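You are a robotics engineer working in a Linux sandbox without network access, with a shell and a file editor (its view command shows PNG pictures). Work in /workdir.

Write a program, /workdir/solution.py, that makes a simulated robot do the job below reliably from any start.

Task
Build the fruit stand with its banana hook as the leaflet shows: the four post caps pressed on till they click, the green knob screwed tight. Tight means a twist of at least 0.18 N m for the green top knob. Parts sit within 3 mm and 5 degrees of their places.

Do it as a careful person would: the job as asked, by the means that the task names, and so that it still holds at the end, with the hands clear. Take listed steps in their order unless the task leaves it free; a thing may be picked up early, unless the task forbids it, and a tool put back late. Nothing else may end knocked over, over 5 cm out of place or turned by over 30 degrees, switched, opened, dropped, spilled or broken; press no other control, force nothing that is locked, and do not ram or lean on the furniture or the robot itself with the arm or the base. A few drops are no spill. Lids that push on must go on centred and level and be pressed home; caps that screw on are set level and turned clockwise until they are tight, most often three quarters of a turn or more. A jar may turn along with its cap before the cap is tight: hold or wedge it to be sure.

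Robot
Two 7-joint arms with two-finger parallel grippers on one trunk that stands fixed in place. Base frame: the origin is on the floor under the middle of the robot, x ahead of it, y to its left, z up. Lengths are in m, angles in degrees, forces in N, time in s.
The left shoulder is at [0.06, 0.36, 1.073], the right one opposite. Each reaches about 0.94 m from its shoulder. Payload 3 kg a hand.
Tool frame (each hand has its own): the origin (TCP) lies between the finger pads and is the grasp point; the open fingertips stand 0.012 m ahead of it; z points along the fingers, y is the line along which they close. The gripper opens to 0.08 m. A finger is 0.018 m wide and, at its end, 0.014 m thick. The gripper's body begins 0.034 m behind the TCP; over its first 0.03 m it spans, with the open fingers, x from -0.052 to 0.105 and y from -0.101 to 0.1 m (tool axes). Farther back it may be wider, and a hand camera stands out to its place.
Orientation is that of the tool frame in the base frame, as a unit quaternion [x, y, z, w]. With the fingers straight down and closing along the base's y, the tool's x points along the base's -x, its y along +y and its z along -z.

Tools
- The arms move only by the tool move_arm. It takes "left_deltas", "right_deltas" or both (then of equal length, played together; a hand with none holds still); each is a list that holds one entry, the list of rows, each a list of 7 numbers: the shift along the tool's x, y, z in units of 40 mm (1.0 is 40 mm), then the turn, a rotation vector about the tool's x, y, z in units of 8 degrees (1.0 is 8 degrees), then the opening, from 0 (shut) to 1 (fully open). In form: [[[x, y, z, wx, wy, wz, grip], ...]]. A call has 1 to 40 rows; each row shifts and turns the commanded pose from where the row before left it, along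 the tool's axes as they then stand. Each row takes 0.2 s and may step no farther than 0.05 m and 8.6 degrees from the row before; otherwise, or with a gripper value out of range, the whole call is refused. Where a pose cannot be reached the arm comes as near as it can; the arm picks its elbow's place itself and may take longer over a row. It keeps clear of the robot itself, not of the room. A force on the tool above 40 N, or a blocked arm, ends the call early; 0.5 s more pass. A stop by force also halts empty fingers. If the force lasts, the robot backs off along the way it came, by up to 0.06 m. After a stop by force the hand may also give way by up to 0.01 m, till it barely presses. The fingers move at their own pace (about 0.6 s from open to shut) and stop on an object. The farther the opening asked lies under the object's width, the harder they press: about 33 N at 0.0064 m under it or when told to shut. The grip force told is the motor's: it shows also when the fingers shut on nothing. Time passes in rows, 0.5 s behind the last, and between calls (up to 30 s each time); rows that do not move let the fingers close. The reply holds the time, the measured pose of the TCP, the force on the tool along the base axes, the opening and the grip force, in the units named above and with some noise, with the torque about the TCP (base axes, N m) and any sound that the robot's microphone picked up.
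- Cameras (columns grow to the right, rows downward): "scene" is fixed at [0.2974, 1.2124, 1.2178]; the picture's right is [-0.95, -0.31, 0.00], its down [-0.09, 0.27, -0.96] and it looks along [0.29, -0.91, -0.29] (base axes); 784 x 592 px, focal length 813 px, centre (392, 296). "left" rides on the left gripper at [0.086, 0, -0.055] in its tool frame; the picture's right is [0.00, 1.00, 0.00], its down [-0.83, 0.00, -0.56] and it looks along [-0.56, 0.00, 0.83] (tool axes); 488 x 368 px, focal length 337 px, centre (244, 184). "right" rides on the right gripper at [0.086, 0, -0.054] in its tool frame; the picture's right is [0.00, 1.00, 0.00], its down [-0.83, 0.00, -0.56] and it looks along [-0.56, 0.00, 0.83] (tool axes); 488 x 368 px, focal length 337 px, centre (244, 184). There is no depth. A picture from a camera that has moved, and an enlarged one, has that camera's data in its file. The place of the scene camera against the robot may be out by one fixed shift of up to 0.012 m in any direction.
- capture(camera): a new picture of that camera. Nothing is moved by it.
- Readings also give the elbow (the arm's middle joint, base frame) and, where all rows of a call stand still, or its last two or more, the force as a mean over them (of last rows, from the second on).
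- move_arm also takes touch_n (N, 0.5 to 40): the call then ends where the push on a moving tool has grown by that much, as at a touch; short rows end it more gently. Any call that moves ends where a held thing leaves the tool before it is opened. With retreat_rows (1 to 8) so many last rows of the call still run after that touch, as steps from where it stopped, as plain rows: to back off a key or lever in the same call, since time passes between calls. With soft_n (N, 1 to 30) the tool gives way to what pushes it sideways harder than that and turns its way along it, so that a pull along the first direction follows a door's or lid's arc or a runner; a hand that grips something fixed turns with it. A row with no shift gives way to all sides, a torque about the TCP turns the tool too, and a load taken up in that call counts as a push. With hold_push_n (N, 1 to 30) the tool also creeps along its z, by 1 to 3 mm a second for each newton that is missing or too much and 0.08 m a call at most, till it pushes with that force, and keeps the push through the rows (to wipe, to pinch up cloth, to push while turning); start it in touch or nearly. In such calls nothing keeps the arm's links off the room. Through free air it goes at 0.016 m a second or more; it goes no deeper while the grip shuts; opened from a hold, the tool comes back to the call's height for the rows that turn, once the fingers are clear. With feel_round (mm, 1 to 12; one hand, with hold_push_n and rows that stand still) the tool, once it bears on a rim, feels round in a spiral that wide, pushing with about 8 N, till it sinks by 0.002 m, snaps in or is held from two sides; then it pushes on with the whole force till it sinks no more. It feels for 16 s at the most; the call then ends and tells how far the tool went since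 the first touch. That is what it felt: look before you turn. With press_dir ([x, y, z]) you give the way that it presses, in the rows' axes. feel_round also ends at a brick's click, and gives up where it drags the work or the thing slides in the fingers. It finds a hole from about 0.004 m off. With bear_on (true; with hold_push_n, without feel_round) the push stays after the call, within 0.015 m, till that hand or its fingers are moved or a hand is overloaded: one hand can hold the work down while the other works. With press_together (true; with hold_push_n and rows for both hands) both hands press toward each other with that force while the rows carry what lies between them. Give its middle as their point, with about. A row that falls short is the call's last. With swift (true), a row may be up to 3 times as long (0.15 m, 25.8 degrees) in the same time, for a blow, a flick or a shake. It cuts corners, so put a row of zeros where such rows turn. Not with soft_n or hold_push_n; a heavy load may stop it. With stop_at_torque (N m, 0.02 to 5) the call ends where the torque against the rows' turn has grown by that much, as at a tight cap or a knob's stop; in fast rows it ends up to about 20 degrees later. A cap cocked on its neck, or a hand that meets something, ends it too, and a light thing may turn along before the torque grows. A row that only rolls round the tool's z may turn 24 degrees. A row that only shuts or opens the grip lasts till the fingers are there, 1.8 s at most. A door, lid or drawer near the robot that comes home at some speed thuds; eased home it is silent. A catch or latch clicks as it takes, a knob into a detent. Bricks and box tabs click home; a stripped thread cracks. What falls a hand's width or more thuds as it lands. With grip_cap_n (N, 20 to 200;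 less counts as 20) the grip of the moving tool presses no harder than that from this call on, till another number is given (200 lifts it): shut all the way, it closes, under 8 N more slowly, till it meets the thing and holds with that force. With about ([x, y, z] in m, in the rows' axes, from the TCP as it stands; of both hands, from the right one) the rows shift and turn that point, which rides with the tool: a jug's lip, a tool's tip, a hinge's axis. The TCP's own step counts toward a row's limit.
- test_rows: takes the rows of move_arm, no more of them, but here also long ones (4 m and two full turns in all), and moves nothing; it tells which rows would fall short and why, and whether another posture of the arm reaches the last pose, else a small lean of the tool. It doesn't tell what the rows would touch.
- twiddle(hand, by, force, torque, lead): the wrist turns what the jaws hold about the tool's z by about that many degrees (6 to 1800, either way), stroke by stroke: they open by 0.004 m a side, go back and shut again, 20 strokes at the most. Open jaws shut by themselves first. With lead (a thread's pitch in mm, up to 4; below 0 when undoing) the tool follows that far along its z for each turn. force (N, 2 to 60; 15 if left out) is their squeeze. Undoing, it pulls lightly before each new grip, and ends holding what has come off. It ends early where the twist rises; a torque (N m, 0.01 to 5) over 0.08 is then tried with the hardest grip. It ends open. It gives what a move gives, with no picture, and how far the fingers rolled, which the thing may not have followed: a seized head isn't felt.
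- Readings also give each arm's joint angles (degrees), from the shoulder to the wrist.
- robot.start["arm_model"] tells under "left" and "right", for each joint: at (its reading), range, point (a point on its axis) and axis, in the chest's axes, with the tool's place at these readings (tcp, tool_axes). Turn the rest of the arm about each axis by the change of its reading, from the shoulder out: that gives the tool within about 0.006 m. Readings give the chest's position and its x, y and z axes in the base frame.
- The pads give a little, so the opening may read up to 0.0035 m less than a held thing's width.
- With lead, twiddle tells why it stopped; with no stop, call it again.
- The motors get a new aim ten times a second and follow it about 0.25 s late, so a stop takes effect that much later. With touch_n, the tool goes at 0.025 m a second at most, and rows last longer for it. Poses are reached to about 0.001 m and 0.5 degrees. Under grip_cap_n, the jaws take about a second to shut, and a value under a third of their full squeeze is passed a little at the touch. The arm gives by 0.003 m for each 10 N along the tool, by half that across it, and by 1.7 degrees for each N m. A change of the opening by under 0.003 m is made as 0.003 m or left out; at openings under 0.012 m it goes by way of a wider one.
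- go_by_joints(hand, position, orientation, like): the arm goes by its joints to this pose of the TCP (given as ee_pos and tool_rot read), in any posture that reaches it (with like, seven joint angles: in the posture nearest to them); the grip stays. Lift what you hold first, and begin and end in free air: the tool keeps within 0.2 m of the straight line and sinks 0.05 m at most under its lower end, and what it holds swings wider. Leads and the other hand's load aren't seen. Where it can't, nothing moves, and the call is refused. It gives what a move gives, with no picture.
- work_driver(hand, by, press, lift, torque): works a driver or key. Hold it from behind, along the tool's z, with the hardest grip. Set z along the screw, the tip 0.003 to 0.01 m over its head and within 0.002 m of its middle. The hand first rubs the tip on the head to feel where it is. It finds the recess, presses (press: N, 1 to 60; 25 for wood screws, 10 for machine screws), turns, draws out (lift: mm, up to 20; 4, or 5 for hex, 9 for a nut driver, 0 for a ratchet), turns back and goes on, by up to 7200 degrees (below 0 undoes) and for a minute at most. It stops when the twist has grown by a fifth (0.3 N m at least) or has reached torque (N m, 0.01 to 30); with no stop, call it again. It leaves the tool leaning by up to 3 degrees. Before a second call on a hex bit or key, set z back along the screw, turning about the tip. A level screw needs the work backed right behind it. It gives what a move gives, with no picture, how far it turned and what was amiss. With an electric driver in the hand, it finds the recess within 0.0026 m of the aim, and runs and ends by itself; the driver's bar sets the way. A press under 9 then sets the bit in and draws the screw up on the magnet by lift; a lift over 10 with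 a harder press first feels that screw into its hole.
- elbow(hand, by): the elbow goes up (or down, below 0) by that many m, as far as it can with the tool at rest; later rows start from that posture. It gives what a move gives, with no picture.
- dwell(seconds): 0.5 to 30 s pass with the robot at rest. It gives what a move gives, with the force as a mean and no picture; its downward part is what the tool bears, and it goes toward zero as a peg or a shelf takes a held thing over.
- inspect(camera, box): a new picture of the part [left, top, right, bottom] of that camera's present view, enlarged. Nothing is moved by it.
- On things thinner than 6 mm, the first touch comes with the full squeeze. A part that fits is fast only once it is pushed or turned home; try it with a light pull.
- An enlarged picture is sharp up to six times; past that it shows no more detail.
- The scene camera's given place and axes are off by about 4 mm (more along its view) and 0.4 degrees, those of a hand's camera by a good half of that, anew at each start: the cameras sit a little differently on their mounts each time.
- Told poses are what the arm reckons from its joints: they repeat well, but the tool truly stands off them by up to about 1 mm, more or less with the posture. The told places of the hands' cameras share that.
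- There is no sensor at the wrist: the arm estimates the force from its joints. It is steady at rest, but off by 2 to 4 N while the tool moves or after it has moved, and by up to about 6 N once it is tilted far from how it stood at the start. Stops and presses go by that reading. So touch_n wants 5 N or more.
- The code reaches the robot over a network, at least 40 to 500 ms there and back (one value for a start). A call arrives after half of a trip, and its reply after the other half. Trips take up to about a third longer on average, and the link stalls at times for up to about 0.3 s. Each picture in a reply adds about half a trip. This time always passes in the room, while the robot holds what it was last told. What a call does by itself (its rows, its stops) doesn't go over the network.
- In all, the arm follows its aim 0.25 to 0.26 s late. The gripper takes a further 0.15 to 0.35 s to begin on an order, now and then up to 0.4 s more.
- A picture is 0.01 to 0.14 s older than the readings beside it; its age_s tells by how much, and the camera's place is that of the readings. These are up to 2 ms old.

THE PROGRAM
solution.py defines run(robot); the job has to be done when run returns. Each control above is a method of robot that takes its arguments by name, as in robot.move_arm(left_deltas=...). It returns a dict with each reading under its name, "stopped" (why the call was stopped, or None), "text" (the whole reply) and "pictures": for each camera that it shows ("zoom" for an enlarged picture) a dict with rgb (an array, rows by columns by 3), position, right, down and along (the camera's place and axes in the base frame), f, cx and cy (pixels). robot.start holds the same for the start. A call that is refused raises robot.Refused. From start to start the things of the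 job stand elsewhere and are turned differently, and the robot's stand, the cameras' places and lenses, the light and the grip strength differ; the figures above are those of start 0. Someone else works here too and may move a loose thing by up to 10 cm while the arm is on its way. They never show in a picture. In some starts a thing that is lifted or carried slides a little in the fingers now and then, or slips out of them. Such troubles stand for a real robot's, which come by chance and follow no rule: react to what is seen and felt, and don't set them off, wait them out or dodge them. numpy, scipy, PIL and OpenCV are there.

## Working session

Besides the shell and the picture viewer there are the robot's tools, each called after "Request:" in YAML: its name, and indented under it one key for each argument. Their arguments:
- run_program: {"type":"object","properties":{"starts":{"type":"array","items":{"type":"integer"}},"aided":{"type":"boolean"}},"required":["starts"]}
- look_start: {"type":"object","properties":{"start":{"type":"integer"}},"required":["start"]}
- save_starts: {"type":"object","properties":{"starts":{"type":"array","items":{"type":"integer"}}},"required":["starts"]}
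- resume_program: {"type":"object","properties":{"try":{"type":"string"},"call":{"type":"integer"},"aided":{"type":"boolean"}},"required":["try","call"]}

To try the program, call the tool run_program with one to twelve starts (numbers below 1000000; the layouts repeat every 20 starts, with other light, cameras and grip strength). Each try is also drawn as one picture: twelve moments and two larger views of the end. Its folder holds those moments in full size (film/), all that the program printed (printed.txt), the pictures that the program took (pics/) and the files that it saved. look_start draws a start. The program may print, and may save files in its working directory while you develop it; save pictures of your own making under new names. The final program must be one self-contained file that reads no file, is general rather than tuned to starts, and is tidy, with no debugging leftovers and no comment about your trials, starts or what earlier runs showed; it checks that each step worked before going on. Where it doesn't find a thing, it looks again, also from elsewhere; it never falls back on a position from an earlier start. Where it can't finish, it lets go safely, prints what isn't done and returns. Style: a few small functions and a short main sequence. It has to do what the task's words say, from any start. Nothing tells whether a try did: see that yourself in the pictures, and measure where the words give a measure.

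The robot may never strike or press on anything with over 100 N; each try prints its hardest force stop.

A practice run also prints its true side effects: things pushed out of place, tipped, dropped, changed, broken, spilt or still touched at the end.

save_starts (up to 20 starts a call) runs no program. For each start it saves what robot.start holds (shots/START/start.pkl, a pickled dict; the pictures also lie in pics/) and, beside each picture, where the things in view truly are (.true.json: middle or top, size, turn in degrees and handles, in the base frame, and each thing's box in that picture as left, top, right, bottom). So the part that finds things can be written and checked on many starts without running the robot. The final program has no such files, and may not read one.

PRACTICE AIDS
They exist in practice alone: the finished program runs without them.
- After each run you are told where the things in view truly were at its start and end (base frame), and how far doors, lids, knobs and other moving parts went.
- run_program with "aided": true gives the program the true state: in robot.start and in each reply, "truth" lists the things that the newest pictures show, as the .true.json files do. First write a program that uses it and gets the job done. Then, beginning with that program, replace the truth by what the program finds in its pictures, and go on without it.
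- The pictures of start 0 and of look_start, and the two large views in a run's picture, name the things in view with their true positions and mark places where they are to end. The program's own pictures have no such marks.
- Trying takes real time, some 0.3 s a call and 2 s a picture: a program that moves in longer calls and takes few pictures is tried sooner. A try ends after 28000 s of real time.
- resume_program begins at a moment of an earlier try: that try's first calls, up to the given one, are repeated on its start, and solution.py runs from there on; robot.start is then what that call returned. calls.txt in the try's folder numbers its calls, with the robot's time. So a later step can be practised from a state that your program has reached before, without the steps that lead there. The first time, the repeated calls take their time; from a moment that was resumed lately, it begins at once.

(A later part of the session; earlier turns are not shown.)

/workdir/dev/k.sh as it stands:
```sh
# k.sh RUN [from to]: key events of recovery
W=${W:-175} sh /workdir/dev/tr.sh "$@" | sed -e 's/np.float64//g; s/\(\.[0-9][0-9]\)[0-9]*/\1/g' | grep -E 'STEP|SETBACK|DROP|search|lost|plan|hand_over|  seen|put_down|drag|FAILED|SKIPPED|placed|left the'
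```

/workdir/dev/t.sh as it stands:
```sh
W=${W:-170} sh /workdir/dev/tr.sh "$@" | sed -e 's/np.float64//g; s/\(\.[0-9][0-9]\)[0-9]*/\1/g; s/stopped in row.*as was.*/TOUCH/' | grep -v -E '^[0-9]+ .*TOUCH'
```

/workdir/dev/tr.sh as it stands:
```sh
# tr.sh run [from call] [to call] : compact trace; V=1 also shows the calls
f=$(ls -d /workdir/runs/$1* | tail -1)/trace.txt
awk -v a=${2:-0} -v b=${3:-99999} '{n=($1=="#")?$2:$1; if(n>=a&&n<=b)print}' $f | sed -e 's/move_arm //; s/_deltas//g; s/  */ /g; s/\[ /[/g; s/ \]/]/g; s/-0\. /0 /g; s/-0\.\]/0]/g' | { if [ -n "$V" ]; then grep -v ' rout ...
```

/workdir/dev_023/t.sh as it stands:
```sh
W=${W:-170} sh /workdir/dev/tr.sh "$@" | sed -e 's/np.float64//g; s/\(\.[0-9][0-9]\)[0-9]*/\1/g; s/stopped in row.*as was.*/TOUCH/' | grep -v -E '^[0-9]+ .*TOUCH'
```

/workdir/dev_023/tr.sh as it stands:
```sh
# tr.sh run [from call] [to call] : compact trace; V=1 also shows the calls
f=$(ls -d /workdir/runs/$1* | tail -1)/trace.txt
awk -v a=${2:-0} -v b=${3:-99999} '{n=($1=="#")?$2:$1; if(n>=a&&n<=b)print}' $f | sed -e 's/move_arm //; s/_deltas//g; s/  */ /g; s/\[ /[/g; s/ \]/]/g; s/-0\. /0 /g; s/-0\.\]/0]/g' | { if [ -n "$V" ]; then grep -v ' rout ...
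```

Request:
run_program:
  starts: [107,108,109,110,111,113,114,117]

```text
start 107: the program ran to its end; ended at 1215 s after 443 calls; force stops 1, the hardest at 40 N; side effects: none; picture: runs/025_start107/film.png
truly, at the start (base frame, m): bamboo base with posts middle [0.735, 0.02, 0.788], turned -90.0 degrees; long dark board middle [0.867, 0.309, 0.765], turned -92.0 degrees; floor slat middle [0.713, 0.315, 0.755], turned -92.0 degrees; long dark board middle [0.829, 0.311, 0.765], turned -92.0 degrees; floor slat middle [0.669, 0.317, 0.755], turned -92.0 degrees; long dark board middle [0.791, 0.312, 0.765], turned -92.0 degrees; floor slat middle [0.625, 0.319, 0.755], turned -92.0 degrees; long dark board middle [0.753, 0.314, 0.765], turned -92.0 degrees; floor slat middle [0.581, 0.321, 0.755], turned -92.0 degrees; end board with hand slot middle [0.86, -0.231, 0.782], turned -91.0 degrees; notched bearer middle [0.701, -0.16, 0.758], turned -91.0 degrees; end board with hand slot middle [0.82, -0.231, 0.782], turned -91.0 degrees; notched bearer middle [0.7, -0.205, 0.758], turned -91.0 degrees; mast middle [0.838, -0.381, 0.873], turned -91.0 degrees; banana hook arm middle [0.698, -0.26, 0.76], turned -91.0 degrees; green top knob middle [0.609, -0.358, 0.761], turned -91.0 degrees
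truly, at the end (base frame, m): bamboo base with posts middle [0.643, 0.0, 0.788], turned -90.0 degrees; long dark board middle [0.867, 0.309, 0.765], turned -92.0 degrees; floor slat middle [0.713, 0.315, 0.755], turned -92.0 degrees; long dark board middle [0.829, 0.311, 0.765], turned -92.0 degrees; floor slat middle [0.669, 0.317, 0.755], turned -92.0 degrees; long dark board middle [0.535, 0.001, 0.777], turned -90.0 degrees; floor slat middle [0.625, 0.319, 0.755], turned -92.0 degrees; long dark board middle [0.705, -0.001, 0.777], turned -90.0 degrees; floor slat middle [0.581, 0.321, 0.755], turned -92.0 degrees; end board with hand slot middle [0.86, -0.231, 0.782], turned -91.0 degrees; notched bearer middle [0.701, -0.16, 0.758], turned -91.0 degrees; end board with hand slot middle [0.82, -0.231, 0.782], turned -91.0 degrees; notched bearer middle [0.7, -0.205, 0.758], turned -91.0 degrees; mast middle [0.744, 0.0, 0.886], turned -90.0 degrees; banana hook arm middle [0.68, 0.001, 0.991], turned -91.0 degrees; green top knob middle [0.742, 0.0, 1.014], turned 158.0 degrees
Setback: the stand did not slide all the way
Setback: the cap is not in the right hand
Setback: the right arm stopped on its way: test drop
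Setback: the right arm stopped on its way: test drop
SKIPPED 22 knob

start 108: the program ran to its end; ended at 1282 s after 516 calls; force stops 0; side effects: none; picture: runs/025_start108/film.png
truly, at the start (base frame, m): bamboo base with posts middle [0.749, 0.034, 0.788], turned -90.0 degrees; long dark board middle [0.867, 0.325, 0.765], turned -90.0 degrees; floor slat middle [0.713, 0.325, 0.755], turned -90.0 degrees; long dark board middle [0.829, 0.325, 0.765], turned -90.0 degrees; floor slat middle [0.669, 0.325, 0.755], turned -90.0 degrees; long dark board middle [0.791, 0.325, 0.765], turned -90.0 degrees; floor slat middle [0.625, 0.325, 0.755], turned -90.0 degrees; long dark board middle [0.753, 0.325, 0.765], turned -90.0 degrees; floor slat middle [0.581, 0.325, 0.755], turned -90.0 degrees; end board with hand slot middle [0.87, -0.233, 0.782], turned -92.0 degrees; notched bearer middle [0.712, -0.158, 0.758], turned -92.0 degrees; end board with hand slot middle [0.83, -0.232, 0.782], turned -92.0 degrees; notched bearer middle [0.711, -0.203, 0.758], turned -92.0 degrees; mast middle [0.845, -0.382, 0.873], turned -92.0 degrees; banana hook arm middle [0.707, -0.258, 0.76], turned -92.0 degrees; green top knob middle [0.616, -0.355, 0.761], turned -92.0 degrees
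truly, at the end (base frame, m): bamboo base with posts middle [0.643, -0.001, 0.788], turned -90.0 degrees; long dark board middle [0.867, 0.325, 0.765], turned -90.0 degrees; floor slat middle [0.687, 0.327, 0.755], turned -91.0 degrees; long dark board middle [0.829, 0.325, 0.765], turned -90.0 degrees; floor slat middle [0.662, 0.326, 0.755], turned -93.0 degrees; long dark board middle [0.535, -0.001, 0.777], turned -90.0 degrees; floor slat middle [0.625, 0.325, 0.755], turned -90.0 degrees; long dark board middle [0.706, 0.0, 0.777], turned 90.0 degrees; floor slat middle [0.581, 0.325, 0.755], turned -90.0 degrees; end board with hand slot middle [0.87, -0.233, 0.782], turned -92.0 degrees; notched bearer middle [0.712, -0.158, 0.758], turned -92.0 degrees; end board with hand slot middle [0.83, -0.232, 0.782], turned -92.0 degrees; notched bearer middle [0.711, -0.203, 0.758], turned -92.0 degrees; mast middle [0.844, -0.383, 0.873], turned -93.0 degrees; banana hook arm middle [0.707, -0.258, 0.76], turned -92.0 degrees; green top knob middle [0.616, -0.355, 0.761], turned -92.0 degrees
Setback: the left arm stopped on its way: test drop
Setback: the cap is not in the right hand
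Setback: the right arm stopped on its way: test drop
Setback: a mast is not to be found
Setback: a mast is not to be found
Setback: a mast is not to be found
Setback: the right arm stopped on its way: stopped in row 24 (right hand): the arm was blocked; the
Setback: a mast is not to be found
Stopped: a step went wrong six times. Not built in: knob (1), cap (2), mast (1), hook arm (1), bearer (2), slat (4), end board (2), long board (2).

start 109: the program ran to its end; ended at 776 s after 390 calls; force stops 3, the hardest at 45 N; side effects: none; picture: runs/025_start109/film.png
truly, at the start (base frame, m): bamboo base with posts middle [0.787, 0.013, 0.788], turned -89.0 degrees; long dark board middle [0.867, 0.325, 0.765], turned -90.0 degrees; floor slat middle [0.713, 0.325, 0.755], turned -90.0 degrees; long dark board middle [0.829, 0.325, 0.765], turned -90.0 degrees; floor slat middle [0.669, 0.325, 0.755], turned -90.0 degrees; long dark board middle [0.791, 0.325, 0.765], turned -90.0 degrees; floor slat middle [0.625, 0.325, 0.755], turned -90.0 degrees; long dark board middle [0.753, 0.325, 0.765], turned -90.0 degrees; floor slat middle [0.581, 0.325, 0.755], turned -90.0 degrees; end board with hand slot middle [0.865, -0.235, 0.782], turned -90.0 degrees; notched bearer middle [0.705, -0.165, 0.758], turned -90.0 degrees; end board with hand slot middle [0.825, -0.235, 0.782], turned -90.0 degrees; notched bearer middle [0.705, -0.21, 0.758], turned -90.0 degrees; mast middle [0.845, -0.385, 0.873], turned -90.0 degrees; banana hook arm middle [0.703, -0.265, 0.76], turned -90.0 degrees; green top knob middle [0.615, -0.365, 0.761], turned -90.0 degrees
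truly, at the end (base frame, m): bamboo base with posts middle [0.644, 0.0, 0.788], turned -90.0 degrees; long dark board middle [0.867, 0.325, 0.765], turned -90.0 degrees; floor slat middle [0.713, 0.325, 0.755], turned -90.0 degrees; long dark board middle [0.829, 0.325, 0.765], turned -90.0 degrees; floor slat middle [0.669, 0.325, 0.755], turned -90.0 degrees; long dark board middle [0.537, -0.002, 0.777], turned -90.0 degrees; floor slat middle [0.625, 0.325, 0.755], turned -90.0 degrees; long dark board middle [0.706, -0.001, 0.777], turned -90.0 degrees; floor slat middle [0.581, 0.325, 0.755], turned -90.0 degrees; end board with hand slot middle [0.865, -0.235, 0.782], turned -90.0 degrees; notched bearer middle [0.705, -0.165, 0.758], turned -90.0 degrees; end board with hand slot middle [0.825, -0.235, 0.782], turned -90.0 degrees; notched bearer middle [0.705, -0.21, 0.758], turned -90.0 degrees; mast middle [0.771, -0.436, 0.758], turned -19.0 degrees; banana hook arm middle [0.703, -0.265, 0.76], turned -90.0 degrees; green top knob middle [0.615, -0.365, 0.761], turned -90.0 degrees
Setback: the left arm stopped on its way: test drop
Setback: the cap is not where it was
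Setback: the right arm stopped on its way: test drop
Setback: the right arm stopped on its way: stopped in row 22 (right hand): the force on the tool pa
Setback: the right arm stopped on its way: stopped in row 23 (right hand): the arm was blocked; the
Setback: the right arm stopped on its way: stopped in row 2 (right hand): the force on the tool pas
Setback: the right arm stopped on its way: stopped in row 24 (right hand): the arm was blocked (han
Setback: the right arm stopped on its way: stopped in row 3 (right hand): the force on the tool pas
Stopped: a step went wrong six times. Not built in: knob (1), cap (2), mast (1), hook arm (1), bearer (2), slat (4), end board (2), long board (2).

start 110: the program ran to its end; ended at 1409 s after 553 calls; force stops 0; side effects: fc knob on the floor; picture: runs/025_start110/film.png
truly, at the start (base frame, m): bamboo base with posts middle [0.76, 0.023, 0.788], turned -88.0 degrees; long dark board middle [0.867, 0.325, 0.765], turned -90.0 degrees; floor slat middle [0.713, 0.325, 0.755], turned -90.0 degrees; long dark board middle [0.829, 0.325, 0.765], turned -90.0 degrees; floor slat middle [0.669, 0.325, 0.755], turned -90.0 degrees; long dark board middle [0.791, 0.325, 0.765], turned -90.0 degrees; floor slat middle [0.625, 0.325, 0.755], turned -90.0 degrees; long dark board middle [0.753, 0.325, 0.765], turned -90.0 degrees; floor slat middle [0.581, 0.325, 0.755], turned -90.0 degrees; end board with hand slot middle [0.859, -0.227, 0.782], turned -89.0 degrees; notched bearer middle [0.698, -0.159, 0.758], turned -89.0 degrees; end board with hand slot middle [0.819, -0.227, 0.782], turned -89.0 degrees; notched bearer middle [0.699, -0.204, 0.758], turned -89.0 degrees; mast middle [0.841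, -0.377, 0.873], turned -89.0 degrees; banana hook arm middle [0.697, -0.259, 0.76], turned -89.0 degrees; green top knob middle [0.61, -0.36, 0.761], turned -89.0 degrees
truly, at the end (base frame, m): bamboo base with posts middle [0.644, 0.001, 0.788], turned -90.0 degrees; long dark board middle [0.867, 0.325, 0.765], turned -90.0 degrees; floor slat middle [0.713, 0.325, 0.755], turned -90.0 degrees; long dark board middle [0.829, 0.325, 0.765], turned -90.0 degrees; floor slat middle [0.669, 0.325, 0.755], turned -90.0 degrees; long dark board middle [0.536, 0.0, 0.777], turned 91.0 degrees; floor slat middle [0.625, 0.325, 0.755], turned -90.0 degrees; long dark board middle [0.705, 0.0, 0.777], turned 90.0 degrees; floor slat middle [0.581, 0.325, 0.755], turned -90.0 degrees; end board with hand slot middle [0.859, -0.227, 0.782], turned -89.0 degrees; notched bearer middle [0.698, -0.159, 0.758], turned -89.0 degrees; end board with hand slot middle [0.819, -0.227, 0.782], turned -89.0 degrees; notched bearer middle [0.699, -0.204, 0.758], turned -89.0 degrees; mast middle [0.703, -0.383, 0.774], turned -87.0 degrees; banana hook arm middle [0.697, -0.259, 0.76], turned -89.0 degrees; dark post cap middle [0.705, 0.113, 0.839], turned -165.0 degrees
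Setback: the left arm stopped on its way: test drop
Setback: the long board is not in the left hand
Setback: the cap is not in the right hand
Setback: the mast is not in the right hand
Setback: the right arm stopped on its way: test drop
Setback: the right arm stopped on its way: stopped in row 1 (right hand): the arm was blocked (fore
Setback: the right arm stopped on its way: stopped in row 1 (right hand): the arm was blocked (fore
Setback: the right arm stopped on its way: stopped in row 1 (right hand): the arm was blocked (fore
Setback: the right arm stopped on its way: stopped in row 1 (right hand): the arm was blocked (fore
Stopped: a step went wrong six times. Not built in: knob (1), cap (2), mast (1), hook arm (1), bearer (2), slat (4), end board (2), long board (2).

start 111: the program ran to its end; ended at 624 s after 289 calls; force stops 0; side effects: fc cap0 is still touched; picture: runs/025_start111/film.png
truly, at the start (base frame, m): bamboo base with posts middle [0.762, 0.013, 0.788], turned -88.0 degrees; long dark board middle [0.867, 0.325, 0.765], turned -90.0 degrees; floor slat middle [0.713, 0.325, 0.755], turned -90.0 degrees; long dark board middle [0.829, 0.325, 0.765], turned -90.0 degrees; floor slat middle [0.669, 0.325, 0.755], turned -90.0 degrees; long dark board middle [0.791, 0.325, 0.765], turned -90.0 degrees; floor slat middle [0.625, 0.325, 0.755], turned -90.0 degrees; long dark board middle [0.753, 0.325, 0.765], turned -90.0 degrees; floor slat middle [0.581, 0.325, 0.755], turned -90.0 degrees; end board with hand slot middle [0.866, -0.241, 0.782], turned -93.0 degrees; notched bearer middle [0.709, -0.164, 0.758], turned -93.0 degrees; end board with hand slot middle [0.826, -0.239, 0.782], turned -93.0 degrees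; notched bearer middle [0.707, -0.209, 0.758], turned -93.0 degrees; mast middle [0.839, -0.39, 0.873], turned -93.0 degrees; banana hook arm middle [0.702, -0.264, 0.76], turned -93.0 degrees; green top knob middle [0.61, -0.36, 0.761], turned -93.0 degrees
truly, at the end (base frame, m): bamboo base with posts middle [0.644, 0.0, 0.788], turned -90.0 degrees; long dark board middle [0.867, 0.325, 0.765], turned -90.0 degrees; floor slat middle [0.713, 0.325, 0.755], turned -90.0 degrees; long dark board middle [0.829, 0.325, 0.765], turned -90.0 degrees; floor slat middle [0.654, 0.298, 0.755], turned -90.0 degrees; long dark board middle [0.536, 0.001, 0.777], turned -90.0 degrees; floor slat middle [0.625, 0.325, 0.755], turned -90.0 degrees; long dark board middle [0.706, 0.0, 0.777], turned -90.0 degrees; floor slat middle [0.581, 0.325, 0.755], turned -90.0 degrees; end board with hand slot middle [0.866, -0.241, 0.782], turned -93.0 degrees; notched bearer middle [0.709, -0.164, 0.758], turned -93.0 degrees; end board with hand slot middle [0.826, -0.239, 0.782], turned -93.0 degrees; notched bearer middle [0.707, -0.209, 0.758], turned -93.0 degrees; mast middle [0.839, -0.39, 0.873], turned -93.0 degrees; banana hook arm middle [0.702, -0.264, 0.76], turned -93.0 degrees; green top knob middle [0.61, -0.36, 0.761], turned -93.0 degrees
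Setback: the left arm stopped on its way: test drop
Setback: the right arm stopped on its way: test drop
Setback: there is no room to put the cap down
Setback: there is no room to put the cap down
Setback: there is no room to put the cap down
Setback: there is no room to put the cap down
Setback: there is no room to put the cap down
SKIPPED 16 cap
Stopped: a step went wrong six times. Not built in: knob (1), cap (4), mast (1), hook arm (1), bearer (2), slat (4), end board (2), long board (2).

start 113: the program ran to its end; ended at 1510 s after 664 calls; force stops 0; side effects: none; picture: runs/025_start113/film.png
truly, at the start (base frame, m): bamboo base with posts middle [0.785, 0.012, 0.788], turned -87.0 degrees; long dark board middle [0.861, 0.307, 0.765], turned -91.0 degrees; floor slat middle [0.707, 0.309, 0.755], turned -91.0 degrees; long dark board middle [0.823, 0.307, 0.765], turned -91.0 degrees; floor slat middle [0.663, 0.309, 0.755], turned -91.0 degrees; long dark board middle [0.785, 0.308, 0.765], turned -91.0 degrees; floor slat middle [0.619, 0.31, 0.755], turned -91.0 degrees; long dark board middle [0.747, 0.308, 0.765], turned -91.0 degrees; floor slat middle [0.575, 0.31, 0.755], turned -91.0 degrees; end board with hand slot middle [0.88, -0.232, 0.782], turned -88.0 degrees; notched bearer middle [0.718, -0.167, 0.758], turned -88.0 degrees; end board with hand slot middle [0.84, -0.233, 0.782], turned -88.0 degrees; notched bearer middle [0.719, -0.212, 0.758], turned -88.0 degrees; mast middle [0.864, -0.383, 0.873], turned -88.0 degrees; banana hook arm middle [0.719, -0.267, 0.76], turned -88.0 degrees; green top knob middle [0.634, -0.37, 0.761], turned -88.0 degrees
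truly, at the end (base frame, m): bamboo base with posts middle [0.644, 0.0, 0.788], turned -90.0 degrees; long dark board middle [0.862, 0.307, 0.765], turned -91.0 degrees; floor slat middle [0.708, 0.309, 0.755], turned -91.0 degrees; long dark board middle [0.824, 0.307, 0.765], turned -91.0 degrees; floor slat middle [0.664, 0.309, 0.755], turned -91.0 degrees; long dark board middle [0.536, 0.001, 0.777], turned -90.0 degrees; floor slat middle [0.62, 0.31, 0.755], turned -91.0 degrees; long dark board middle [0.706, 0.001, 0.777], turned -90.0 degrees; floor slat middle [0.576, 0.31, 0.755], turned -91.0 degrees; end board with hand slot middle [0.88, -0.232, 0.782], turned -88.0 degrees; notched bearer middle [0.718, -0.167, 0.758], turned -88.0 degrees; end board with hand slot middle [0.84, -0.233, 0.782], turned -88.0 degrees; notched bearer middle [0.719, -0.212, 0.758], turned -88.0 degrees; mast middle [0.744, 0.0, 0.886], turned 0.0 degrees; banana hook arm middle [0.679, 0.0, 0.987], turned -90.0 degrees; green top knob middle [0.824, -0.051, 0.755], turned 154.0 degrees
Setback: the long board is not in the left hand
Setback: the left arm stopped on its way: test drop
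Setback: the right arm stopped on its way: test drop
Setback: the cap is not in the right hand
Setback: the right arm stopped on its way: test drop
Setback: the right arm stopped on its way: test drop
Setback: the knob can't be got at
Setback: the knob can't be got at
Setback: the knob can't be got at
Setback: the knob can't be got at
Setback: the knob can't be got at
SKIPPED 22 knob

start 114: the program ran to its end; ended at 1344 s after 557 calls; force stops 0; side effects: none; picture: runs/025_start114/film.png
truly, at the start (base frame, m): bamboo base with posts middle [0.77, 0.019, 0.788], turned -86.0 degrees; long dark board middle [0.87, 0.314, 0.765], turned -91.0 degrees; floor slat middle [0.716, 0.317, 0.755], turned -91.0 degrees; long dark board middle [0.832, 0.314, 0.765], turned -91.0 degrees; floor slat middle [0.672, 0.318, 0.755], turned -91.0 degrees; long dark board middle [0.794, 0.315, 0.765], turned -91.0 degrees; floor slat middle [0.628, 0.319, 0.755], turned -91.0 degrees; long dark board middle [0.756, 0.316, 0.765], turned -91.0 degrees; floor slat middle [0.584, 0.32, 0.755], turned -91.0 degrees; end board with hand slot middle [0.865, -0.229, 0.782], turned -86.0 degrees; notched bearer middle [0.701, -0.17, 0.758], turned -86.0 degrees; end board with hand slot middle [0.825, -0.232, 0.782], turned -86.0 degrees; notched bearer middle [0.704, -0.215, 0.758], turned -86.0 degrees; mast middle [0.855, -0.38, 0.873], turned -86.0 degrees; banana hook arm middle [0.705, -0.27, 0.76], turned -86.0 degrees; green top knob middle [0.625, -0.376, 0.761], turned -86.0 degrees
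truly, at the end (base frame, m): bamboo base with posts middle [0.643, 0.0, 0.788], turned -90.0 degrees; long dark board middle [0.87, 0.314, 0.765], turned -91.0 degrees; floor slat middle [0.716, 0.317, 0.755], turned -91.0 degrees; long dark board middle [0.832, 0.315, 0.765], turned -91.0 degrees; floor slat middle [0.672, 0.318, 0.755], turned -91.0 degrees; long dark board middle [0.536, 0.001, 0.777], turned -90.0 degrees; floor slat middle [0.628, 0.319, 0.755], turned -91.0 degrees; long dark board middle [0.705, 0.0, 0.777], turned -90.0 degrees; floor slat middle [0.584, 0.32, 0.755], turned -91.0 degrees; end board with hand slot middle [0.865, -0.229, 0.782], turned -86.0 degrees; notched bearer middle [0.693, -0.153, 0.758], turned -103.0 degrees; end board with hand slot middle [0.825, -0.232, 0.782], turned -86.0 degrees; notched bearer middle [0.703, -0.218, 0.758], turned -83.0 degrees; mast middle [0.714, -0.477, 0.751], turned -90.0 degrees; banana hook arm middle [0.705, -0.27, 0.76], turned -86.0 degrees; green top knob middle [0.625, -0.376, 0.761], turned -86.0 degrees
Setback: the left arm stopped on its way: test drop
Setback: the left arm stopped on its way: test drop
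Setback: the cap is not in the right hand
Setback: the right arm stopped on its way: test drop
Setback: the right arm stopped on its way: test drop
Setback: the right arm stopped on its way: stopped in row 14 (right hand): the arm was blocked (for
Setback: the right arm stopped on its way: stopped in row 2 (right hand): the arm was blocked; the 
Setback: the right arm stopped on its way: stopped in row 1 (right hand): the arm was blocked (fore
Setback: the right arm stopped on its way: stopped in row 13 (right hand): the arm was blocked (for
Setback: the right arm stopped on its way: stopped in row 1 (right hand): the arm was blocked (fore
Stopped: a step went wrong six times. Not built in: knob (1), cap (2), mast (1), hook arm (1), bearer (2), slat (4), end board (2), long board (2).

start 117: the program ran to its end; ended at 1582 s after 628 calls; force stops 0; side effects: none; picture: runs/025_start117/film.png
truly, at the start (base frame, m): bamboo base with posts middle [0.72, 0.029, 0.788], turned -90.0 degrees; long dark board middle [0.867, 0.325, 0.765], turned -90.0 degrees; floor slat middle [0.713, 0.325, 0.755], turned -90.0 degrees; long dark board middle [0.829, 0.325, 0.765], turned -90.0 degrees; floor slat middle [0.669, 0.325, 0.755], turned -90.0 degrees; long dark board middle [0.791, 0.325, 0.765], turned -90.0 degrees; floor slat middle [0.625, 0.325, 0.755], turned -90.0 degrees; long dark board middle [0.753, 0.325, 0.765], turned -90.0 degrees; floor slat middle [0.581, 0.325, 0.755], turned -90.0 degrees; end board with hand slot middle [0.865, -0.235, 0.782], turned -90.0 degrees; notched bearer middle [0.705, -0.165, 0.758], turned -90.0 degrees; end board with hand slot middle [0.825, -0.235, 0.782], turned -90.0 degrees; notched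 bearer middle [0.705, -0.21, 0.758], turned -90.0 degrees; mast middle [0.845, -0.385, 0.873], turned -90.0 degrees; banana hook arm middle [0.703, -0.265, 0.76], turned -90.0 degrees; green top knob middle [0.615, -0.365, 0.761], turned -90.0 degrees
truly, at the end (base frame, m): bamboo base with posts middle [0.644, 0.0, 0.788], turned -90.0 degrees; long dark board middle [0.867, 0.325, 0.765], turned -90.0 degrees; floor slat middle [0.713, 0.325, 0.755], turned -90.0 degrees; long dark board middle [0.829, 0.325, 0.765], turned -90.0 degrees; floor slat middle [0.669, 0.325, 0.755], turned -90.0 degrees; long dark board middle [0.536, 0.0, 0.777], turned 90.0 degrees; floor slat middle [0.625, 0.325, 0.755], turned -90.0 degrees; long dark board middle [0.706, 0.001, 0.777], turned -90.0 degrees; floor slat middle [0.581, 0.325, 0.755], turned -90.0 degrees; end board with hand slot middle [0.865, -0.235, 0.782], turned -90.0 degrees; notched bearer middle [0.705, -0.165, 0.758], turned -90.0 degrees; end board with hand slot middle [0.825, -0.235, 0.782], turned -90.0 degrees; notched bearer middle [0.705, -0.21, 0.758], turned -90.0 degrees; mast middle [0.744, 0.001, 0.886], turned 0.0 degrees; banana hook arm middle [0.679, 0.003, 0.99], turned -92.0 degrees; green top knob middle [0.74, 0.001, 1.014], turned 9.0 degrees
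Setback: the left arm stopped on its way: test drop
Setback: the left arm stopped on its way: test drop
Setback: the right arm stopped on its way: test drop
Setback: the cap is not in the right hand
Setback: the mast is not in the right hand
Setback: the right arm stopped on its way: test drop
Setback: the right arm stopped on its way: test drop
```

```bash
cd /workdir; k() { echo == $1; W=150 sh dev/k.sh 025_start$1 $2 $3 | grep -v -E 'search [a-bd-z][a-z ]*near|placed|lost' | sed -e 's/ cant 0.0//; s/the right arm stopped on its way: stopped in//'; }; for s in 107 117; do k $s; done
```

```text
== 107
# 0 === STEP 1 wall 0
# 24 === STEP 5 wall 53
# 45 SETBACK the stand did not slide all the way
# 90 === STEP 12 long board wall 136
# 92 plan long board left [753.34 313.72 748.] hold [37. 0 36.] [0.14 0 -0.99] head -93.0 cost 26.2
# 117 === STEP 13 long board wall 171
# 119 plan long board left [790.83 312.22 748.] hold [37. 0 31.88] [0.26 0 -0.97] head -92.0 cost 17.6
# 144 === STEP 16 cap wall 206
# 146 plan cap right [685.62 -329.85 748.] hold [0. 0. 14.] [0. 0. -1.] head 60.0 cost 11.7
# 172 === STEP 17 cap wall 245
# 174 plan cap right [684.68 -395.13 748.] hold [0. 0. 14.] [0. 0. -1.] head 60.0 cost 11.7
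# 183 TEST DROP cap [684. -395.01 804.]
# 185 SETBACK the cap is not in the right hand
# 211 search cap near [684. -395. 804.] -> [683.75 -394.95 758.5] [-0.6 0.8 0.] [0. 0 1.] 0.95
# 221 search close cap near [684. -395. 758.] -> [683.75 -394.62 758.5] [-0.81 0.59 0.] [0. 0 1.] 0.98
# 223 plan cap right [683.75 -394.62 748.] hold [0. 0. 14.] [0. 0 -1.] head 84.0 cost 11.7
# 249 === STEP 20 mast wall 379
# 251 plan mast right [838.08 -382.1 748.] hold [0. 0. 234.] [0 0 -1.] head 88.0 cost 8.5
# 261 TEST DROP mast [833.63 -349.05 956.03]
# 263 SETBACK the right arm stopped on its way: test drop
# 298 search close mast near [836. -351. 858.] -> [835.58 -349.9 858.] [0.03 1. 0] [0. 0. 1.] 0.87
# 300 plan mast right [835.58 -349.9 748.] hold [0. 0. 234.] [0. 0. -1.] head 88.0 cost 8.5
# 325 === STEP 21 hook arm wall 502
# 327 plan hook arm right [759.24 -261.06 748.] hold [35. 0. 16.88] [-0.26 0. -0.97] head 179.0 cost 15.1
# 352 === STEP 22 knob wall 531
# 352 plan knob right [607.31 -359.33 748.] hold [0. 0. 20.] [0. 0. -1.] head 60.0 cost 7.5
# 362 TEST DROP knob [640.82 -310.58 1048.9]
# 364 SETBACK the right arm stopped on its way: test drop
# 399 search close knob near [640. -311. 761.] -> [640.77 -310.46 761.5] [0.98 0.17 0.] [0 0 1.] 0.91
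# 411 search close slat near [581. 320. 755.] -> [580.98 320.7 755.] [0.04 1. 0] [0 0. 1.] 0.83
# 414 plan knob right [640.77 -310.46 748.] hold [0. 0. 20.] [0. 0. -1.] head 70.0 cost 7.8
# 437 SKIPPED the knob does not come tight
# 443 === STEP 23 wall 855
== 117
# 0 === STEP 1 wall 0
# 24 === STEP 5 wall 57
# 45 === STEP 12 long board wall 88
# 47 plan long board left [753.25 326.05 748.] hold [37. 0 36.] [0.14 0 -0.99] head -90.0 cost 26.1
# 59 TEST DROP long board [717.18 41.64 915.65]
# 61 SETBACK the left arm stopped on its way: test drop
# 96 search close long board near [732. 73. 764.] -> [731.9 73.23 764.76] [-0.99 0.17 0.] [-0.17 -0.98 -0.04] 0.85
# 96 plan long board left [734.79 89.96 765.48] hold [-60. -5. 17.] [0. 1. 0] head -190.0 cost 26.7
# 105 hand_over long board left hold [60. 0 26.] [0 0. -1.] from [-60. -5. 17.] 9.7
# 139 === STEP 13 long board wall 283
# 141 plan long board left [790.97 326.69 748.] hold [37. 0 31.88] [0.26 0 -0.97] head -90.0 cost 17.6
# 151 TEST DROP long board [747.6 271.51 895.9]
# 153 SETBACK the left arm stopped on its way: test drop
# 188 search close long board near [788. 277. 761.] -> [786.81 276.44 763.56] [-0.14 -0.99 0.09] [-0.99 0.14 -0.04] 0.97
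# 188 plan long board left [803.64 274.09 764.18] hold [72. 2. 17.] [0. -1. 0.] head -98.0 cost 35.9
# 197 hand_over long board left hold [-60. 0. 26.] [0. 0. -1.] from [72. 2. 17.] 9.7
# 230 === STEP 16 cap wall 436
# 232 plan cap right [693.94 -334.41 748.] hold [0. 0. 14.] [0. 0. -1.] head 60.0 cost 11.8
# 242 TEST DROP cap [693.5 -301.5 872.6]
# 244 SETBACK the right arm stopped on its way: test drop
# 270 search cap near [694. -301. 873.] -> [694.86 -300.14 758.5] [-0.12 0.99 0.] [0. 0 1.] 0.97
# 279 search close cap near [695. -300. 758.] -> [694.06 -300.57 758.5] [-0.82 0.57 0.] [0. 0 1.] 0.96
# 281 plan cap right [694.3 -400.27 748.] hold [0. 0. 14.] [0. 0. -1.] head 60.0 cost 11.8
# 308 === STEP 17 cap wall 552
# 310 plan cap right [694.06 -300.57 748.] hold [0. 0. 14.] [0. 0 -1.] head 85.0 cost 12.2
# 324 TEST DROP cap [706.71 -112.62 862.13]
# 326 SETBACK the cap is not in the right hand
# 352 search cap near [707. -113. 862.] -> [814.11 -100.75 750.5] [-0.95 -0.32 0.] [0. 0. 1.] 0.98
# 361 search close cap near [814. -101. 750.] -> [812.75 -101.51 750.5] [-0.78 0.63 0.] [0. 0 1.] 0.93
# 363 plan cap right [812.75 -101.51 740.] hold [0. 0. 15.88] [-0.22 -0.13 -0.97] head 171.0 cost 22.8
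# 388 === STEP 20 mast wall 678
# 390 plan mast right [845.95 -384.46 748.] hold [0. 0. 235.] [-0.14 0. -0.99] head -1.0 cost 11.4
# 399 TEST DROP mast [847.52 -385.24 886.9]
# 401 SETBACK the mast is not in the right hand
# 436 search close mast near [847. -384. 858.] -> [846.55 -385.02 857.97] [0.01 1. 0] [0 0. 1.] 0.83
# 438 plan mast right [846.76 -385.07 747.98] hold [0. 0. 235.] [0 -0.14 -0.99] head -1.0 cost 11.4
# 469 === STEP 21 hook arm wall 809
# 471 plan hook arm right [766.31 -265.07 748.] hold [35. 0. 16.88] [-0.26 0. -0.97] head 180.0 cost 15.2
# 481 TEST DROP hook arm [712.31 -99.96 1058.62]
# 483 SETBACK the right arm stopped on its way: test drop
# 520 search close hook arm near [664. 0. 770.] -> [663.91 0.46 770.] [0.18 0.98 0.] [0 0 1.] 0.62
# 522 plan hook arm right [656.4 -40.86 760.] hold [-6. 0. 17.] [0. 0. -1.] head 80.0 cost 21.5
# 549 === STEP 22 knob wall 983
# 549 plan knob right [616.39 -365.26 748.] hold [0. 0. 20.] [0. 0. -1.] head 60.0 cost 7.6
# 561 TEST DROP knob [625.34 -347.21 1080.37]
# 563 SETBACK the right arm stopped on its way: test drop
# 600 search close knob near [585. -371. 761.] -> [585.09 -370.56 761.5] [0.82 0.57 0.] [0 0 1.] 0.93
# 602 plan knob right [585.09 -370.56 748.] hold [0. 0. 20.] [0. 0. -1.] head 65.0 cost 7.3
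# 628 === STEP 23 wall 1221
```

```bash
cd /workdir; W=230 sh dev/t.sh 025_start107 414 440; W=230 sh dev/t.sh 025_start117 615 630; grep -h -E "twiddle [0-9-]|screw_on" runs/023*/trace.txt | grep '^#' | cut -c1-150 | head -40
```

```text
414 left {'left': 2} [0.65, 0.30, 1.10] F [-2.2, 3.3, 1.3] w 0.08 E [0.15, 0.38, 1.38] J [-45.4, 3.9, 40.8, 116.8, 48.9, 60.2, -103.5] stops so far: 1, the hardest at 40 N
# 414 plan knob right [640.77 -310.46 748.] hold [0. 0. 20.] [0. 0. -1.] cant 0.0 head 70.0 cost 7.8
415 right {'right': 7} [0.64, -0.31, 1.06] F [-0.8, 1.3, -0.4] w 0.07 E [0.17, -0.35, 1.37] J [-7.5, 6.4, 12.7, 112.3, -1.6, 61.1, -63.9] stops so far: 1, the hardest at 40 N
416 right {'right': 7} [0.64, -0.31, 0.86] F [-0.3, 0.3, 0.5] w 0.07 E [0.25, -0.36, 1.33] J [-5.8, 23.2, 10.7, 120.2, -7.2, 37.2, -60.2] stops so far: 1, the hardest at 40 N
# 417 look_over knob [-0.28 0.2 0] [0 0. 0] 0.91
418 right {'right': 6, 'touch_n': 10} [0.64, -0.30, 0.80] F [-0.6, 0.5, 0.3] w 0.07 E [0.29, -0.36, 1.30] J [-4.6, 30.5, 9.2, 119.5, -9.4, 30.6, -58.5] stops so far: 1, the hardest at 40 N
# 419 look_over knob [-0.02 -0.25 0] [0. 0. 0] 0.96
420 right {'right': 1} [0.64, -0.30, 0.80] F [-0.6, 0.5, 0.3] w 0.05 E [0.29, -0.36, 1.30] J [-4.6, 30.5, 9.2, 119.6, -9.4, 30.6, -58.5] stops so far: 1, the hardest at 40 N
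421 right {'right': 9, 'touch_n': 10} [0.63, -0.30, 0.76] F [-0.5, 0.5, 2.7] w 0.05 E [0.31, -0.36, 1.28] J [-3.7, 35.7, 8.0, 118.2, -10.7, 26.7, -57.7] stops so far: 1, the hardest at 40 N
422 right {'right': 1} [0.63, -0.31, 0.76] F [-0.4, 0.6, 2.7] w 0.03 E [0.31, -0.36, 1.28] J [-3.8, 35.7, 8.0, 118.2, -10.7, 26.7, -57.7] stops so far: 1, the hardest at 40 N
423 right {'right': 7} [0.63, -0.31, 0.81] F [0.8, 0.9, -0.5] w 0.03 E [0.28, -0.36, 1.30] J [-4.9, 29.8, 9.5, 119.8, -9.4, 31.1, -58.6] stops so far: 1, the hardest at 40 N
424 right {'right': 18} [0.74, -0.00, 1.05] F [0.1, 0.4, 0.4] w 0.03 E [0.31, -0.23, 1.23] J [23.0, 46.0, 9.7, 52.5, -8.1, 80.4, 31.1] stops so far: 1, the hardest at 40 N
425 right {'right': 2} [0.74, -0.00, 1.05] F [-0.5, 1.1, 0.2] w 0.03 E [0.31, -0.23, 1.23] J [22.9, 45.9, 9.7, 52.8, -8.1, 80.2, 31.1] stops so far: 1, the hardest at 40 N
# 427 measure knob part [0.18 0. -0.25] [0. 0 0] base [-0.56 -0.46 0] [0] share 0.92 cam [-0.12 -0.16 -0.75]
428 right {'right': 7} [0.73, -0.00, 1.03] F [-0.1, 1.9, 1.5] w 0.03 E [0.31, -0.23, 1.23] J [22.6, 45.0, 9.7, 57.4, -8.0, 76.5, 31.3] stops so far: 1, the hardest at 40 N
# 430 base share 0.68
# 430 measure knob part [0.01 0 0.31] [0. 0 0] base [-0.16 -0.22 0] [0.08] share 0.92 cam [-0.15 -0.09 -1.29]
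# 430 lined [0.04 -0.18 15.71] [0.06 -0.15 -0.14] aim 0.18
431 right {'right': 17, 'touch_n': 6} [0.73, -0.00, 1.02] F [-1.2, 2.1, 1.6] w 0.03 E [0.31, -0.23, 1.23] J [22.6, 45.2, 9.6, 58.4, -8.1, 75.4, 31.4] stopped in row 15 (right hand): the force on the tool changed by as m
# 431 screw_on touch 6.6 TOUCH
432 twiddle right {'hand': 'right', 'force': 40, 'by': 1080, 'torque': 0.3, 'lead': 1.0} [0.73, 0.00, 1.02] F [-1.1, 1.7, -0.3] w 0.04 E [0.30, -0.21, 1.24] J [32.4, 44.6, -7.0, 59.5, 3.9, 74.5, 97.0] stops so far: 1,
# 432 twiddle 5.3 970.0 6 None None
433 twiddle right {'hand': 'right', 'force': 40, 'by': 1080, 'torque': 0.3, 'lead': 1.0} [0.73, -0.00, 1.02] F [-0.2, 0.7, 0.3] w 0.04 E [0.30, -0.21, 1.23] J [32.9, 45.5, -8.1, 57.8, 4.6, 75.9, 96.8] stops so far: 1,
# 433 twiddle 5.29 900.0 6 None None
434 twiddle right {'hand': 'right', 'force': 40, 'by': 1080, 'torque': 0.3, 'lead': 1.0} [0.73, -0.00, 1.02] F [-0.6, 1.3, 0.4] w 0.04 E [0.31, -0.23, 1.23] J [23.5, 45.7, 7.8, 57.6, -6.5, 76.1, -4.4] the twist at the
# 434 twiddle 4.49 312.0 4 the twist at the wrist rose to the torque asked for None
435 twiddle right {'hand': 'right', 'force': 40, 'by': 1080, 'torque': 0.3, 'lead': 1.0} [0.73, -0.00, 1.02] F [-1.6, 0.8, 0.1] w 0.04 E [0.31, -0.23, 1.23] J [24.2, 46.0, 6.4, 56.9, -5.2, 76.5, 4.7] the twist at the 
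# 435 twiddle 4.39 2.0 2 the twist at the wrist rose to the torque asked for None
436 twiddle right {'hand': 'right', 'force': 40, 'by': 1080, 'torque': 0.3, 'lead': 1.0} [0.73, -0.00, 1.02] F [0.6, 1.0, -0.8] w 0.04 E [0.31, -0.23, 1.23] J [25.4, 46.0, 4.2, 56.8, -3.4, 76.6, 19.1] the twist at the 
# 436 twiddle 4.59 2.0 2 the twist at the wrist rose to the torque asked for None
437 twiddle right {'hand': 'right', 'force': 40, 'by': 1080, 'torque': 0.24, 'lead': 1.0} [0.74, -0.00, 1.02] F [-1.5, 0.9, 0.2] w 0.04 E [0.31, -0.23, 1.23] J [25.8, 46.1, 3.5, 56.5, -2.7, 76.7, 24.1] the twist at the 
# 437 twiddle 4.49 2.0 2 the twist at the wrist rose to the torque asked for None
# 437 SKIPPED the knob does not come tight
438 right {'right': 1} [0.74, -0.00, 1.02] F [-1.5, 1.0, 0.4] w 0.05 E [0.31, -0.23, 1.23] J [25.8, 46.1, 3.5, 56.5, -2.7, 76.7, 24.1] stops so far: 1, the hardest at 40 N
439 right {'right': 6} [0.73, -0.00, 1.07] F [-0.9, 1.8, -0.1] w 0.05 E [0.31, -0.22, 1.22] J [26.1, 47.0, 3.5, 47.7, -2.7, 84.6, 24.0] stops so far: 1, the hardest at 40 N
440 left {'left': 7} [0.63, 0.30, 1.10] F [-1.0, 1.7, 1.1] w 0.08 E [0.15, 0.36, 1.38] J [-40.2, 2.8, 40.7, 112.7, 20.6, 64.8, -93.8] stops so far: 1, the hardest at 40 N
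# 616 measure knob part [0.64 0 0.36] [0. 0 0.] base [-0.95 0.09 0] [0.02] share 0.92 cam [-0.32 0.12 -0.54]
# 619 measure knob part [-0.08 0. -0.06] [0. 0 0] base [-0.18 -0.09 0] [-0.05] share 0.94 cam [-0.39 -0.02 -0.52]
# 619 lined [1.38 0. 14.49] [-0.29 -0.07 -0.17] aim 0.29
620 right {'right': 16, 'touch_n': 6} [0.74, 0.00, 1.02] F [-1.1, -0.4, 1.6] w 0.03 E [0.32, -0.25, 1.22] J [15.8, 47.9, 22.5, 56.1, -18.0, 77.6, 34.7] stopped in row 15 (right hand): the force on the tool changed by 
# 620 screw_on touch 6.42 TOUCH
# 621 twiddle 3.92 970.0 6 None None
# 622 twiddle 2.91 900.0 6 None None
623 twiddle right {'hand': 'right', 'force': 40, 'by': 1080, 'torque': 0.3, 'lead': 1.0} [0.74, 0.00, 1.02] F [-1.1, 0.1, -0.1] w 0.04 E [0.32, -0.23, 1.22] J [24.1, 47.9, 7.2, 54.0, -5.8, 78.0, -1.4] the twist at the w
# 623 twiddle 1.6 312.0 4 the twist at the wrist rose to the torque asked for None
# 628 measure knob part [-1.45 1.58 -0.6] [-0.05 -1.13 0.14] base [1.29 0.34 0] [0.09] share 0.82 cam [-0.23 -0.18 -1.31]
# 628 placed knob [-0.05 0.1 1.09] [0.51 0.15 31.01]
# 628 === STEP 23 wall 1221
# 604 screw_on touch 6.55 stopped in row 15 (right hand): the force on the tool changed by as much as was asked; the commanded pose now lies on the ro
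# 605 twiddle 3.45 970.0 6 None None
# 606 twiddle 1.15 900.0 6 None None
# 607 twiddle 0.65 297.0 4 the twist at the wrist rose to the torque asked for None
# 575 screw_on touch 6.52 stopped in row 15 (right hand): the force on the tool changed by as much as was asked; the commanded pose now lies on the ro
# 576 twiddle 2.8 980.0 6 None None
# 577 twiddle 1.11 900.0 6 None None
# 578 twiddle 0.4 287.0 4 the twist at the wrist rose to the torque asked for None
# 580 screw_on touch 6.38 stopped in row 15 (right hand): the force on the tool changed by as much as was asked; the commanded pose now lies on the ro
# 581 twiddle 4.57 980.0 6 None None
# 582 twiddle 2.27 900.0 6 None None
# 583 twiddle 1.18 302.0 4 the twist at the wrist rose to the torque asked for None
# 654 screw_on touch 6.46 stopped in row 15 (right hand): the force on the tool changed by as much as was asked; the commanded pose now lies on the ro
# 655 twiddle 4.95 980.0 6 None None
# 656 twiddle 3.45 900.0 6 None None
# 657 twiddle 2.87 286.0 4 the twist at the wrist rose to the torque asked for None
# 724 screw_on touch 6.52 stopped in row 11 (right hand): the force on the tool changed by as much as was asked; the commanded pose now lies on the ro
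# 725 twiddle 3.51 970.0 6 None None
# 726 twiddle 2.11 910.0 6 None None
# 727 twiddle 2.44 287.0 4 the twist at the wrist rose to the torque asked for None
# 615 screw_on touch 6.47 stopped in row 15 (right hand): the force on the tool changed by as much as was asked; the commanded pose now lies on the ro
# 616 twiddle 3.65 980.0 6 None None
# 617 twiddle 2.45 900.0 6 None None
# 618 twiddle 2.09 286.0 4 the twist at the wrist rose to the torque asked for None
# 582 screw_on touch 6.96 stopped in row 15 (right hand): the force on the tool changed by as much as was asked; the commanded pose now lies on the ro
# 583 twiddle 4.25 980.0 6 None None
# 584 twiddle 2.05 900.0 6 None None
# 585 twiddle 1.44 287.0 4 the twist at the wrist rose to the torque asked for None
# 679 screw_on touch 6.52 stopped in row 15 (right hand): the force on the tool changed by as much as was asked; the commanded pose now lies on the ro
# 680 twiddle 4.81 980.0 6 None None
# 681 twiddle 3.11 900.0 6 None None
# 682 twiddle 2.81 286.0 4 the twist at the wrist rose to the torque asked for None
# 688 screw_on touch 6.41 stopped in row 14 (right hand): the force on the tool changed by as much as was asked; the commanded pose now lies on the ro
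# 689 twiddle 3.53 970.0 6 None None
# 690 twiddle 2.33 910.0 6 None None
# 691 twiddle 2.61 287.0 4 the twist at the wrist rose to the torque asked for None
# 654 screw_on touch 6.31 stopped in row 15 (right hand): the force on the tool changed by as much as was asked; the commanded pose now lies on the ro
# 655 twiddle 4.02 980.0 6 None None
# 656 twiddle 2.21 900.0 6 None None
# 657 twiddle 2.01 286.0 4 the twist at the wrist rose to the torque asked for None
```

```bash
cd /workdir; grep -E '^(3[0-9]) ' runs/025_start107/trace.txt | cut -c1-330; grep see_stand runs/025_start107/trace.txt; sed -n '/^3[5-9] /p' runs/025_start107/calls.txt; ls runs/025_start107/ runs/025_start107/film | head -30
```

```text
31 move_arm left {'left_deltas': 6, 'touch_n': 10} [0.6277, 0.1318, 0.8601] F [-1.1, 0.6, 2.1] w 0.0499 E [0.27, 0.2958, 1.3149] J [13.8, 27.8, 8.3, 113.8, -6.3, 38.7, -64.0] 
32 move_arm right {'right_deltas': 6, 'touch_n': 10} [0.6267, -0.0934, 0.8608] F [-0.5, 1.4, 2.0] w 0.0499 E [0.2781, -0.2899, 1.306] J [13.2, 30.2, 12.5, 110.1, -9.2, 40.8, -58.9] 
35 move_arm left {'left_deltas': 11, 'touch_n': 10} [0.6281, 0.132, 0.8148] F [-1.0, 1.2, 1.3] w 0.0499 E [0.2901, 0.287, 1.2931] J [15.6, 33.0, 6.3, 113.2, -6.2, 34.0, -64.0] 
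36 move_arm right {'right_deltas': 11, 'touch_n': 10} [0.6269, -0.0941, 0.8158] F [-0.8, 0.7, 1.5] w 0.0499 E [0.2971, -0.2841, 1.2839] J [13.9, 35.3, 11.4, 109.5, -10.8, 36.4, -58.0] 
37 move_arm left {'left_deltas': 1, 'right_deltas': 1} [0.6275, 0.1312, 0.8151] F [-4.6, 0.2, 1.4] w 0.026 E [0.2901, 0.287, 1.2931] J [15.4, 33.0, 6.5, 113.1, -6.0, 34.1, -64.2] 
38 move_arm left {'left_deltas': 16, 'right_deltas': 16} [0.5764, 0.122, 0.8147] F [-3.4, 1.4, 0.1] w 0.026 E [0.267, 0.285, 1.314] J [17.1, 27.8, 7.3, 122.7, -6.6, 29.8, -61.0] stopped in row 11 (right hand): the force on the tool passed its limit at 40 N (the readings are from after the stop); the commanded pose is now the mea
39 move_arm left {'left_deltas': 1, 'right_deltas': 1} [0.5769, 0.1218, 0.8147] F [-0.7, 0.0, 0.8] w 0.0499 E [0.267, 0.285, 1.314] J [17.1, 27.9, 7.2, 122.7, -6.6, 29.7, -60.9]  stops so far: 1, the hardest at 40 N
# 30 see_stand [712.7   19.28 740.  ] -0.11 [0.94 0.11 0.  ] 0.92
# 34 see_stand [712.57  19.16 740.  ] -0.08 [-0.14 -0.12  0.  ] 0.85
# 45 see_stand [662.17   9.4  740.  ] -0.1 [0.87 0.6  0.  ] 0.88
# 75 see_stand [662.23   9.07 740.  ] -0.15 [ 0.23 -0.32  0.  ] 0.9
# 79 see_stand [662.23   9.21 740.  ] -0.1 [0.01 0.14 0.  ] 0.88
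# 90 see_stand [620.75  -0.19 740.  ] -0.09 [0.45 0.09 0.  ] 0.9
35 83.6 s move_arm
36 86.8 s move_arm
37 88.8 s move_arm
38 91.8 s move_arm
39 93.8 s move_arm
runs/025_start107/:
calls.txt
film
film.png
log.pkl
pics
printed.txt
solution.py
state.pkl
trace.txt

runs/025_start107/film:
00_0s.png
01_38s.png
02_84s.png
03_135s.png
04_191s.png
05_268s.png
06_377s.png
07_536s.png
08_705s.png
09_875s.png
10_1058s.png
11_1215s.png
```

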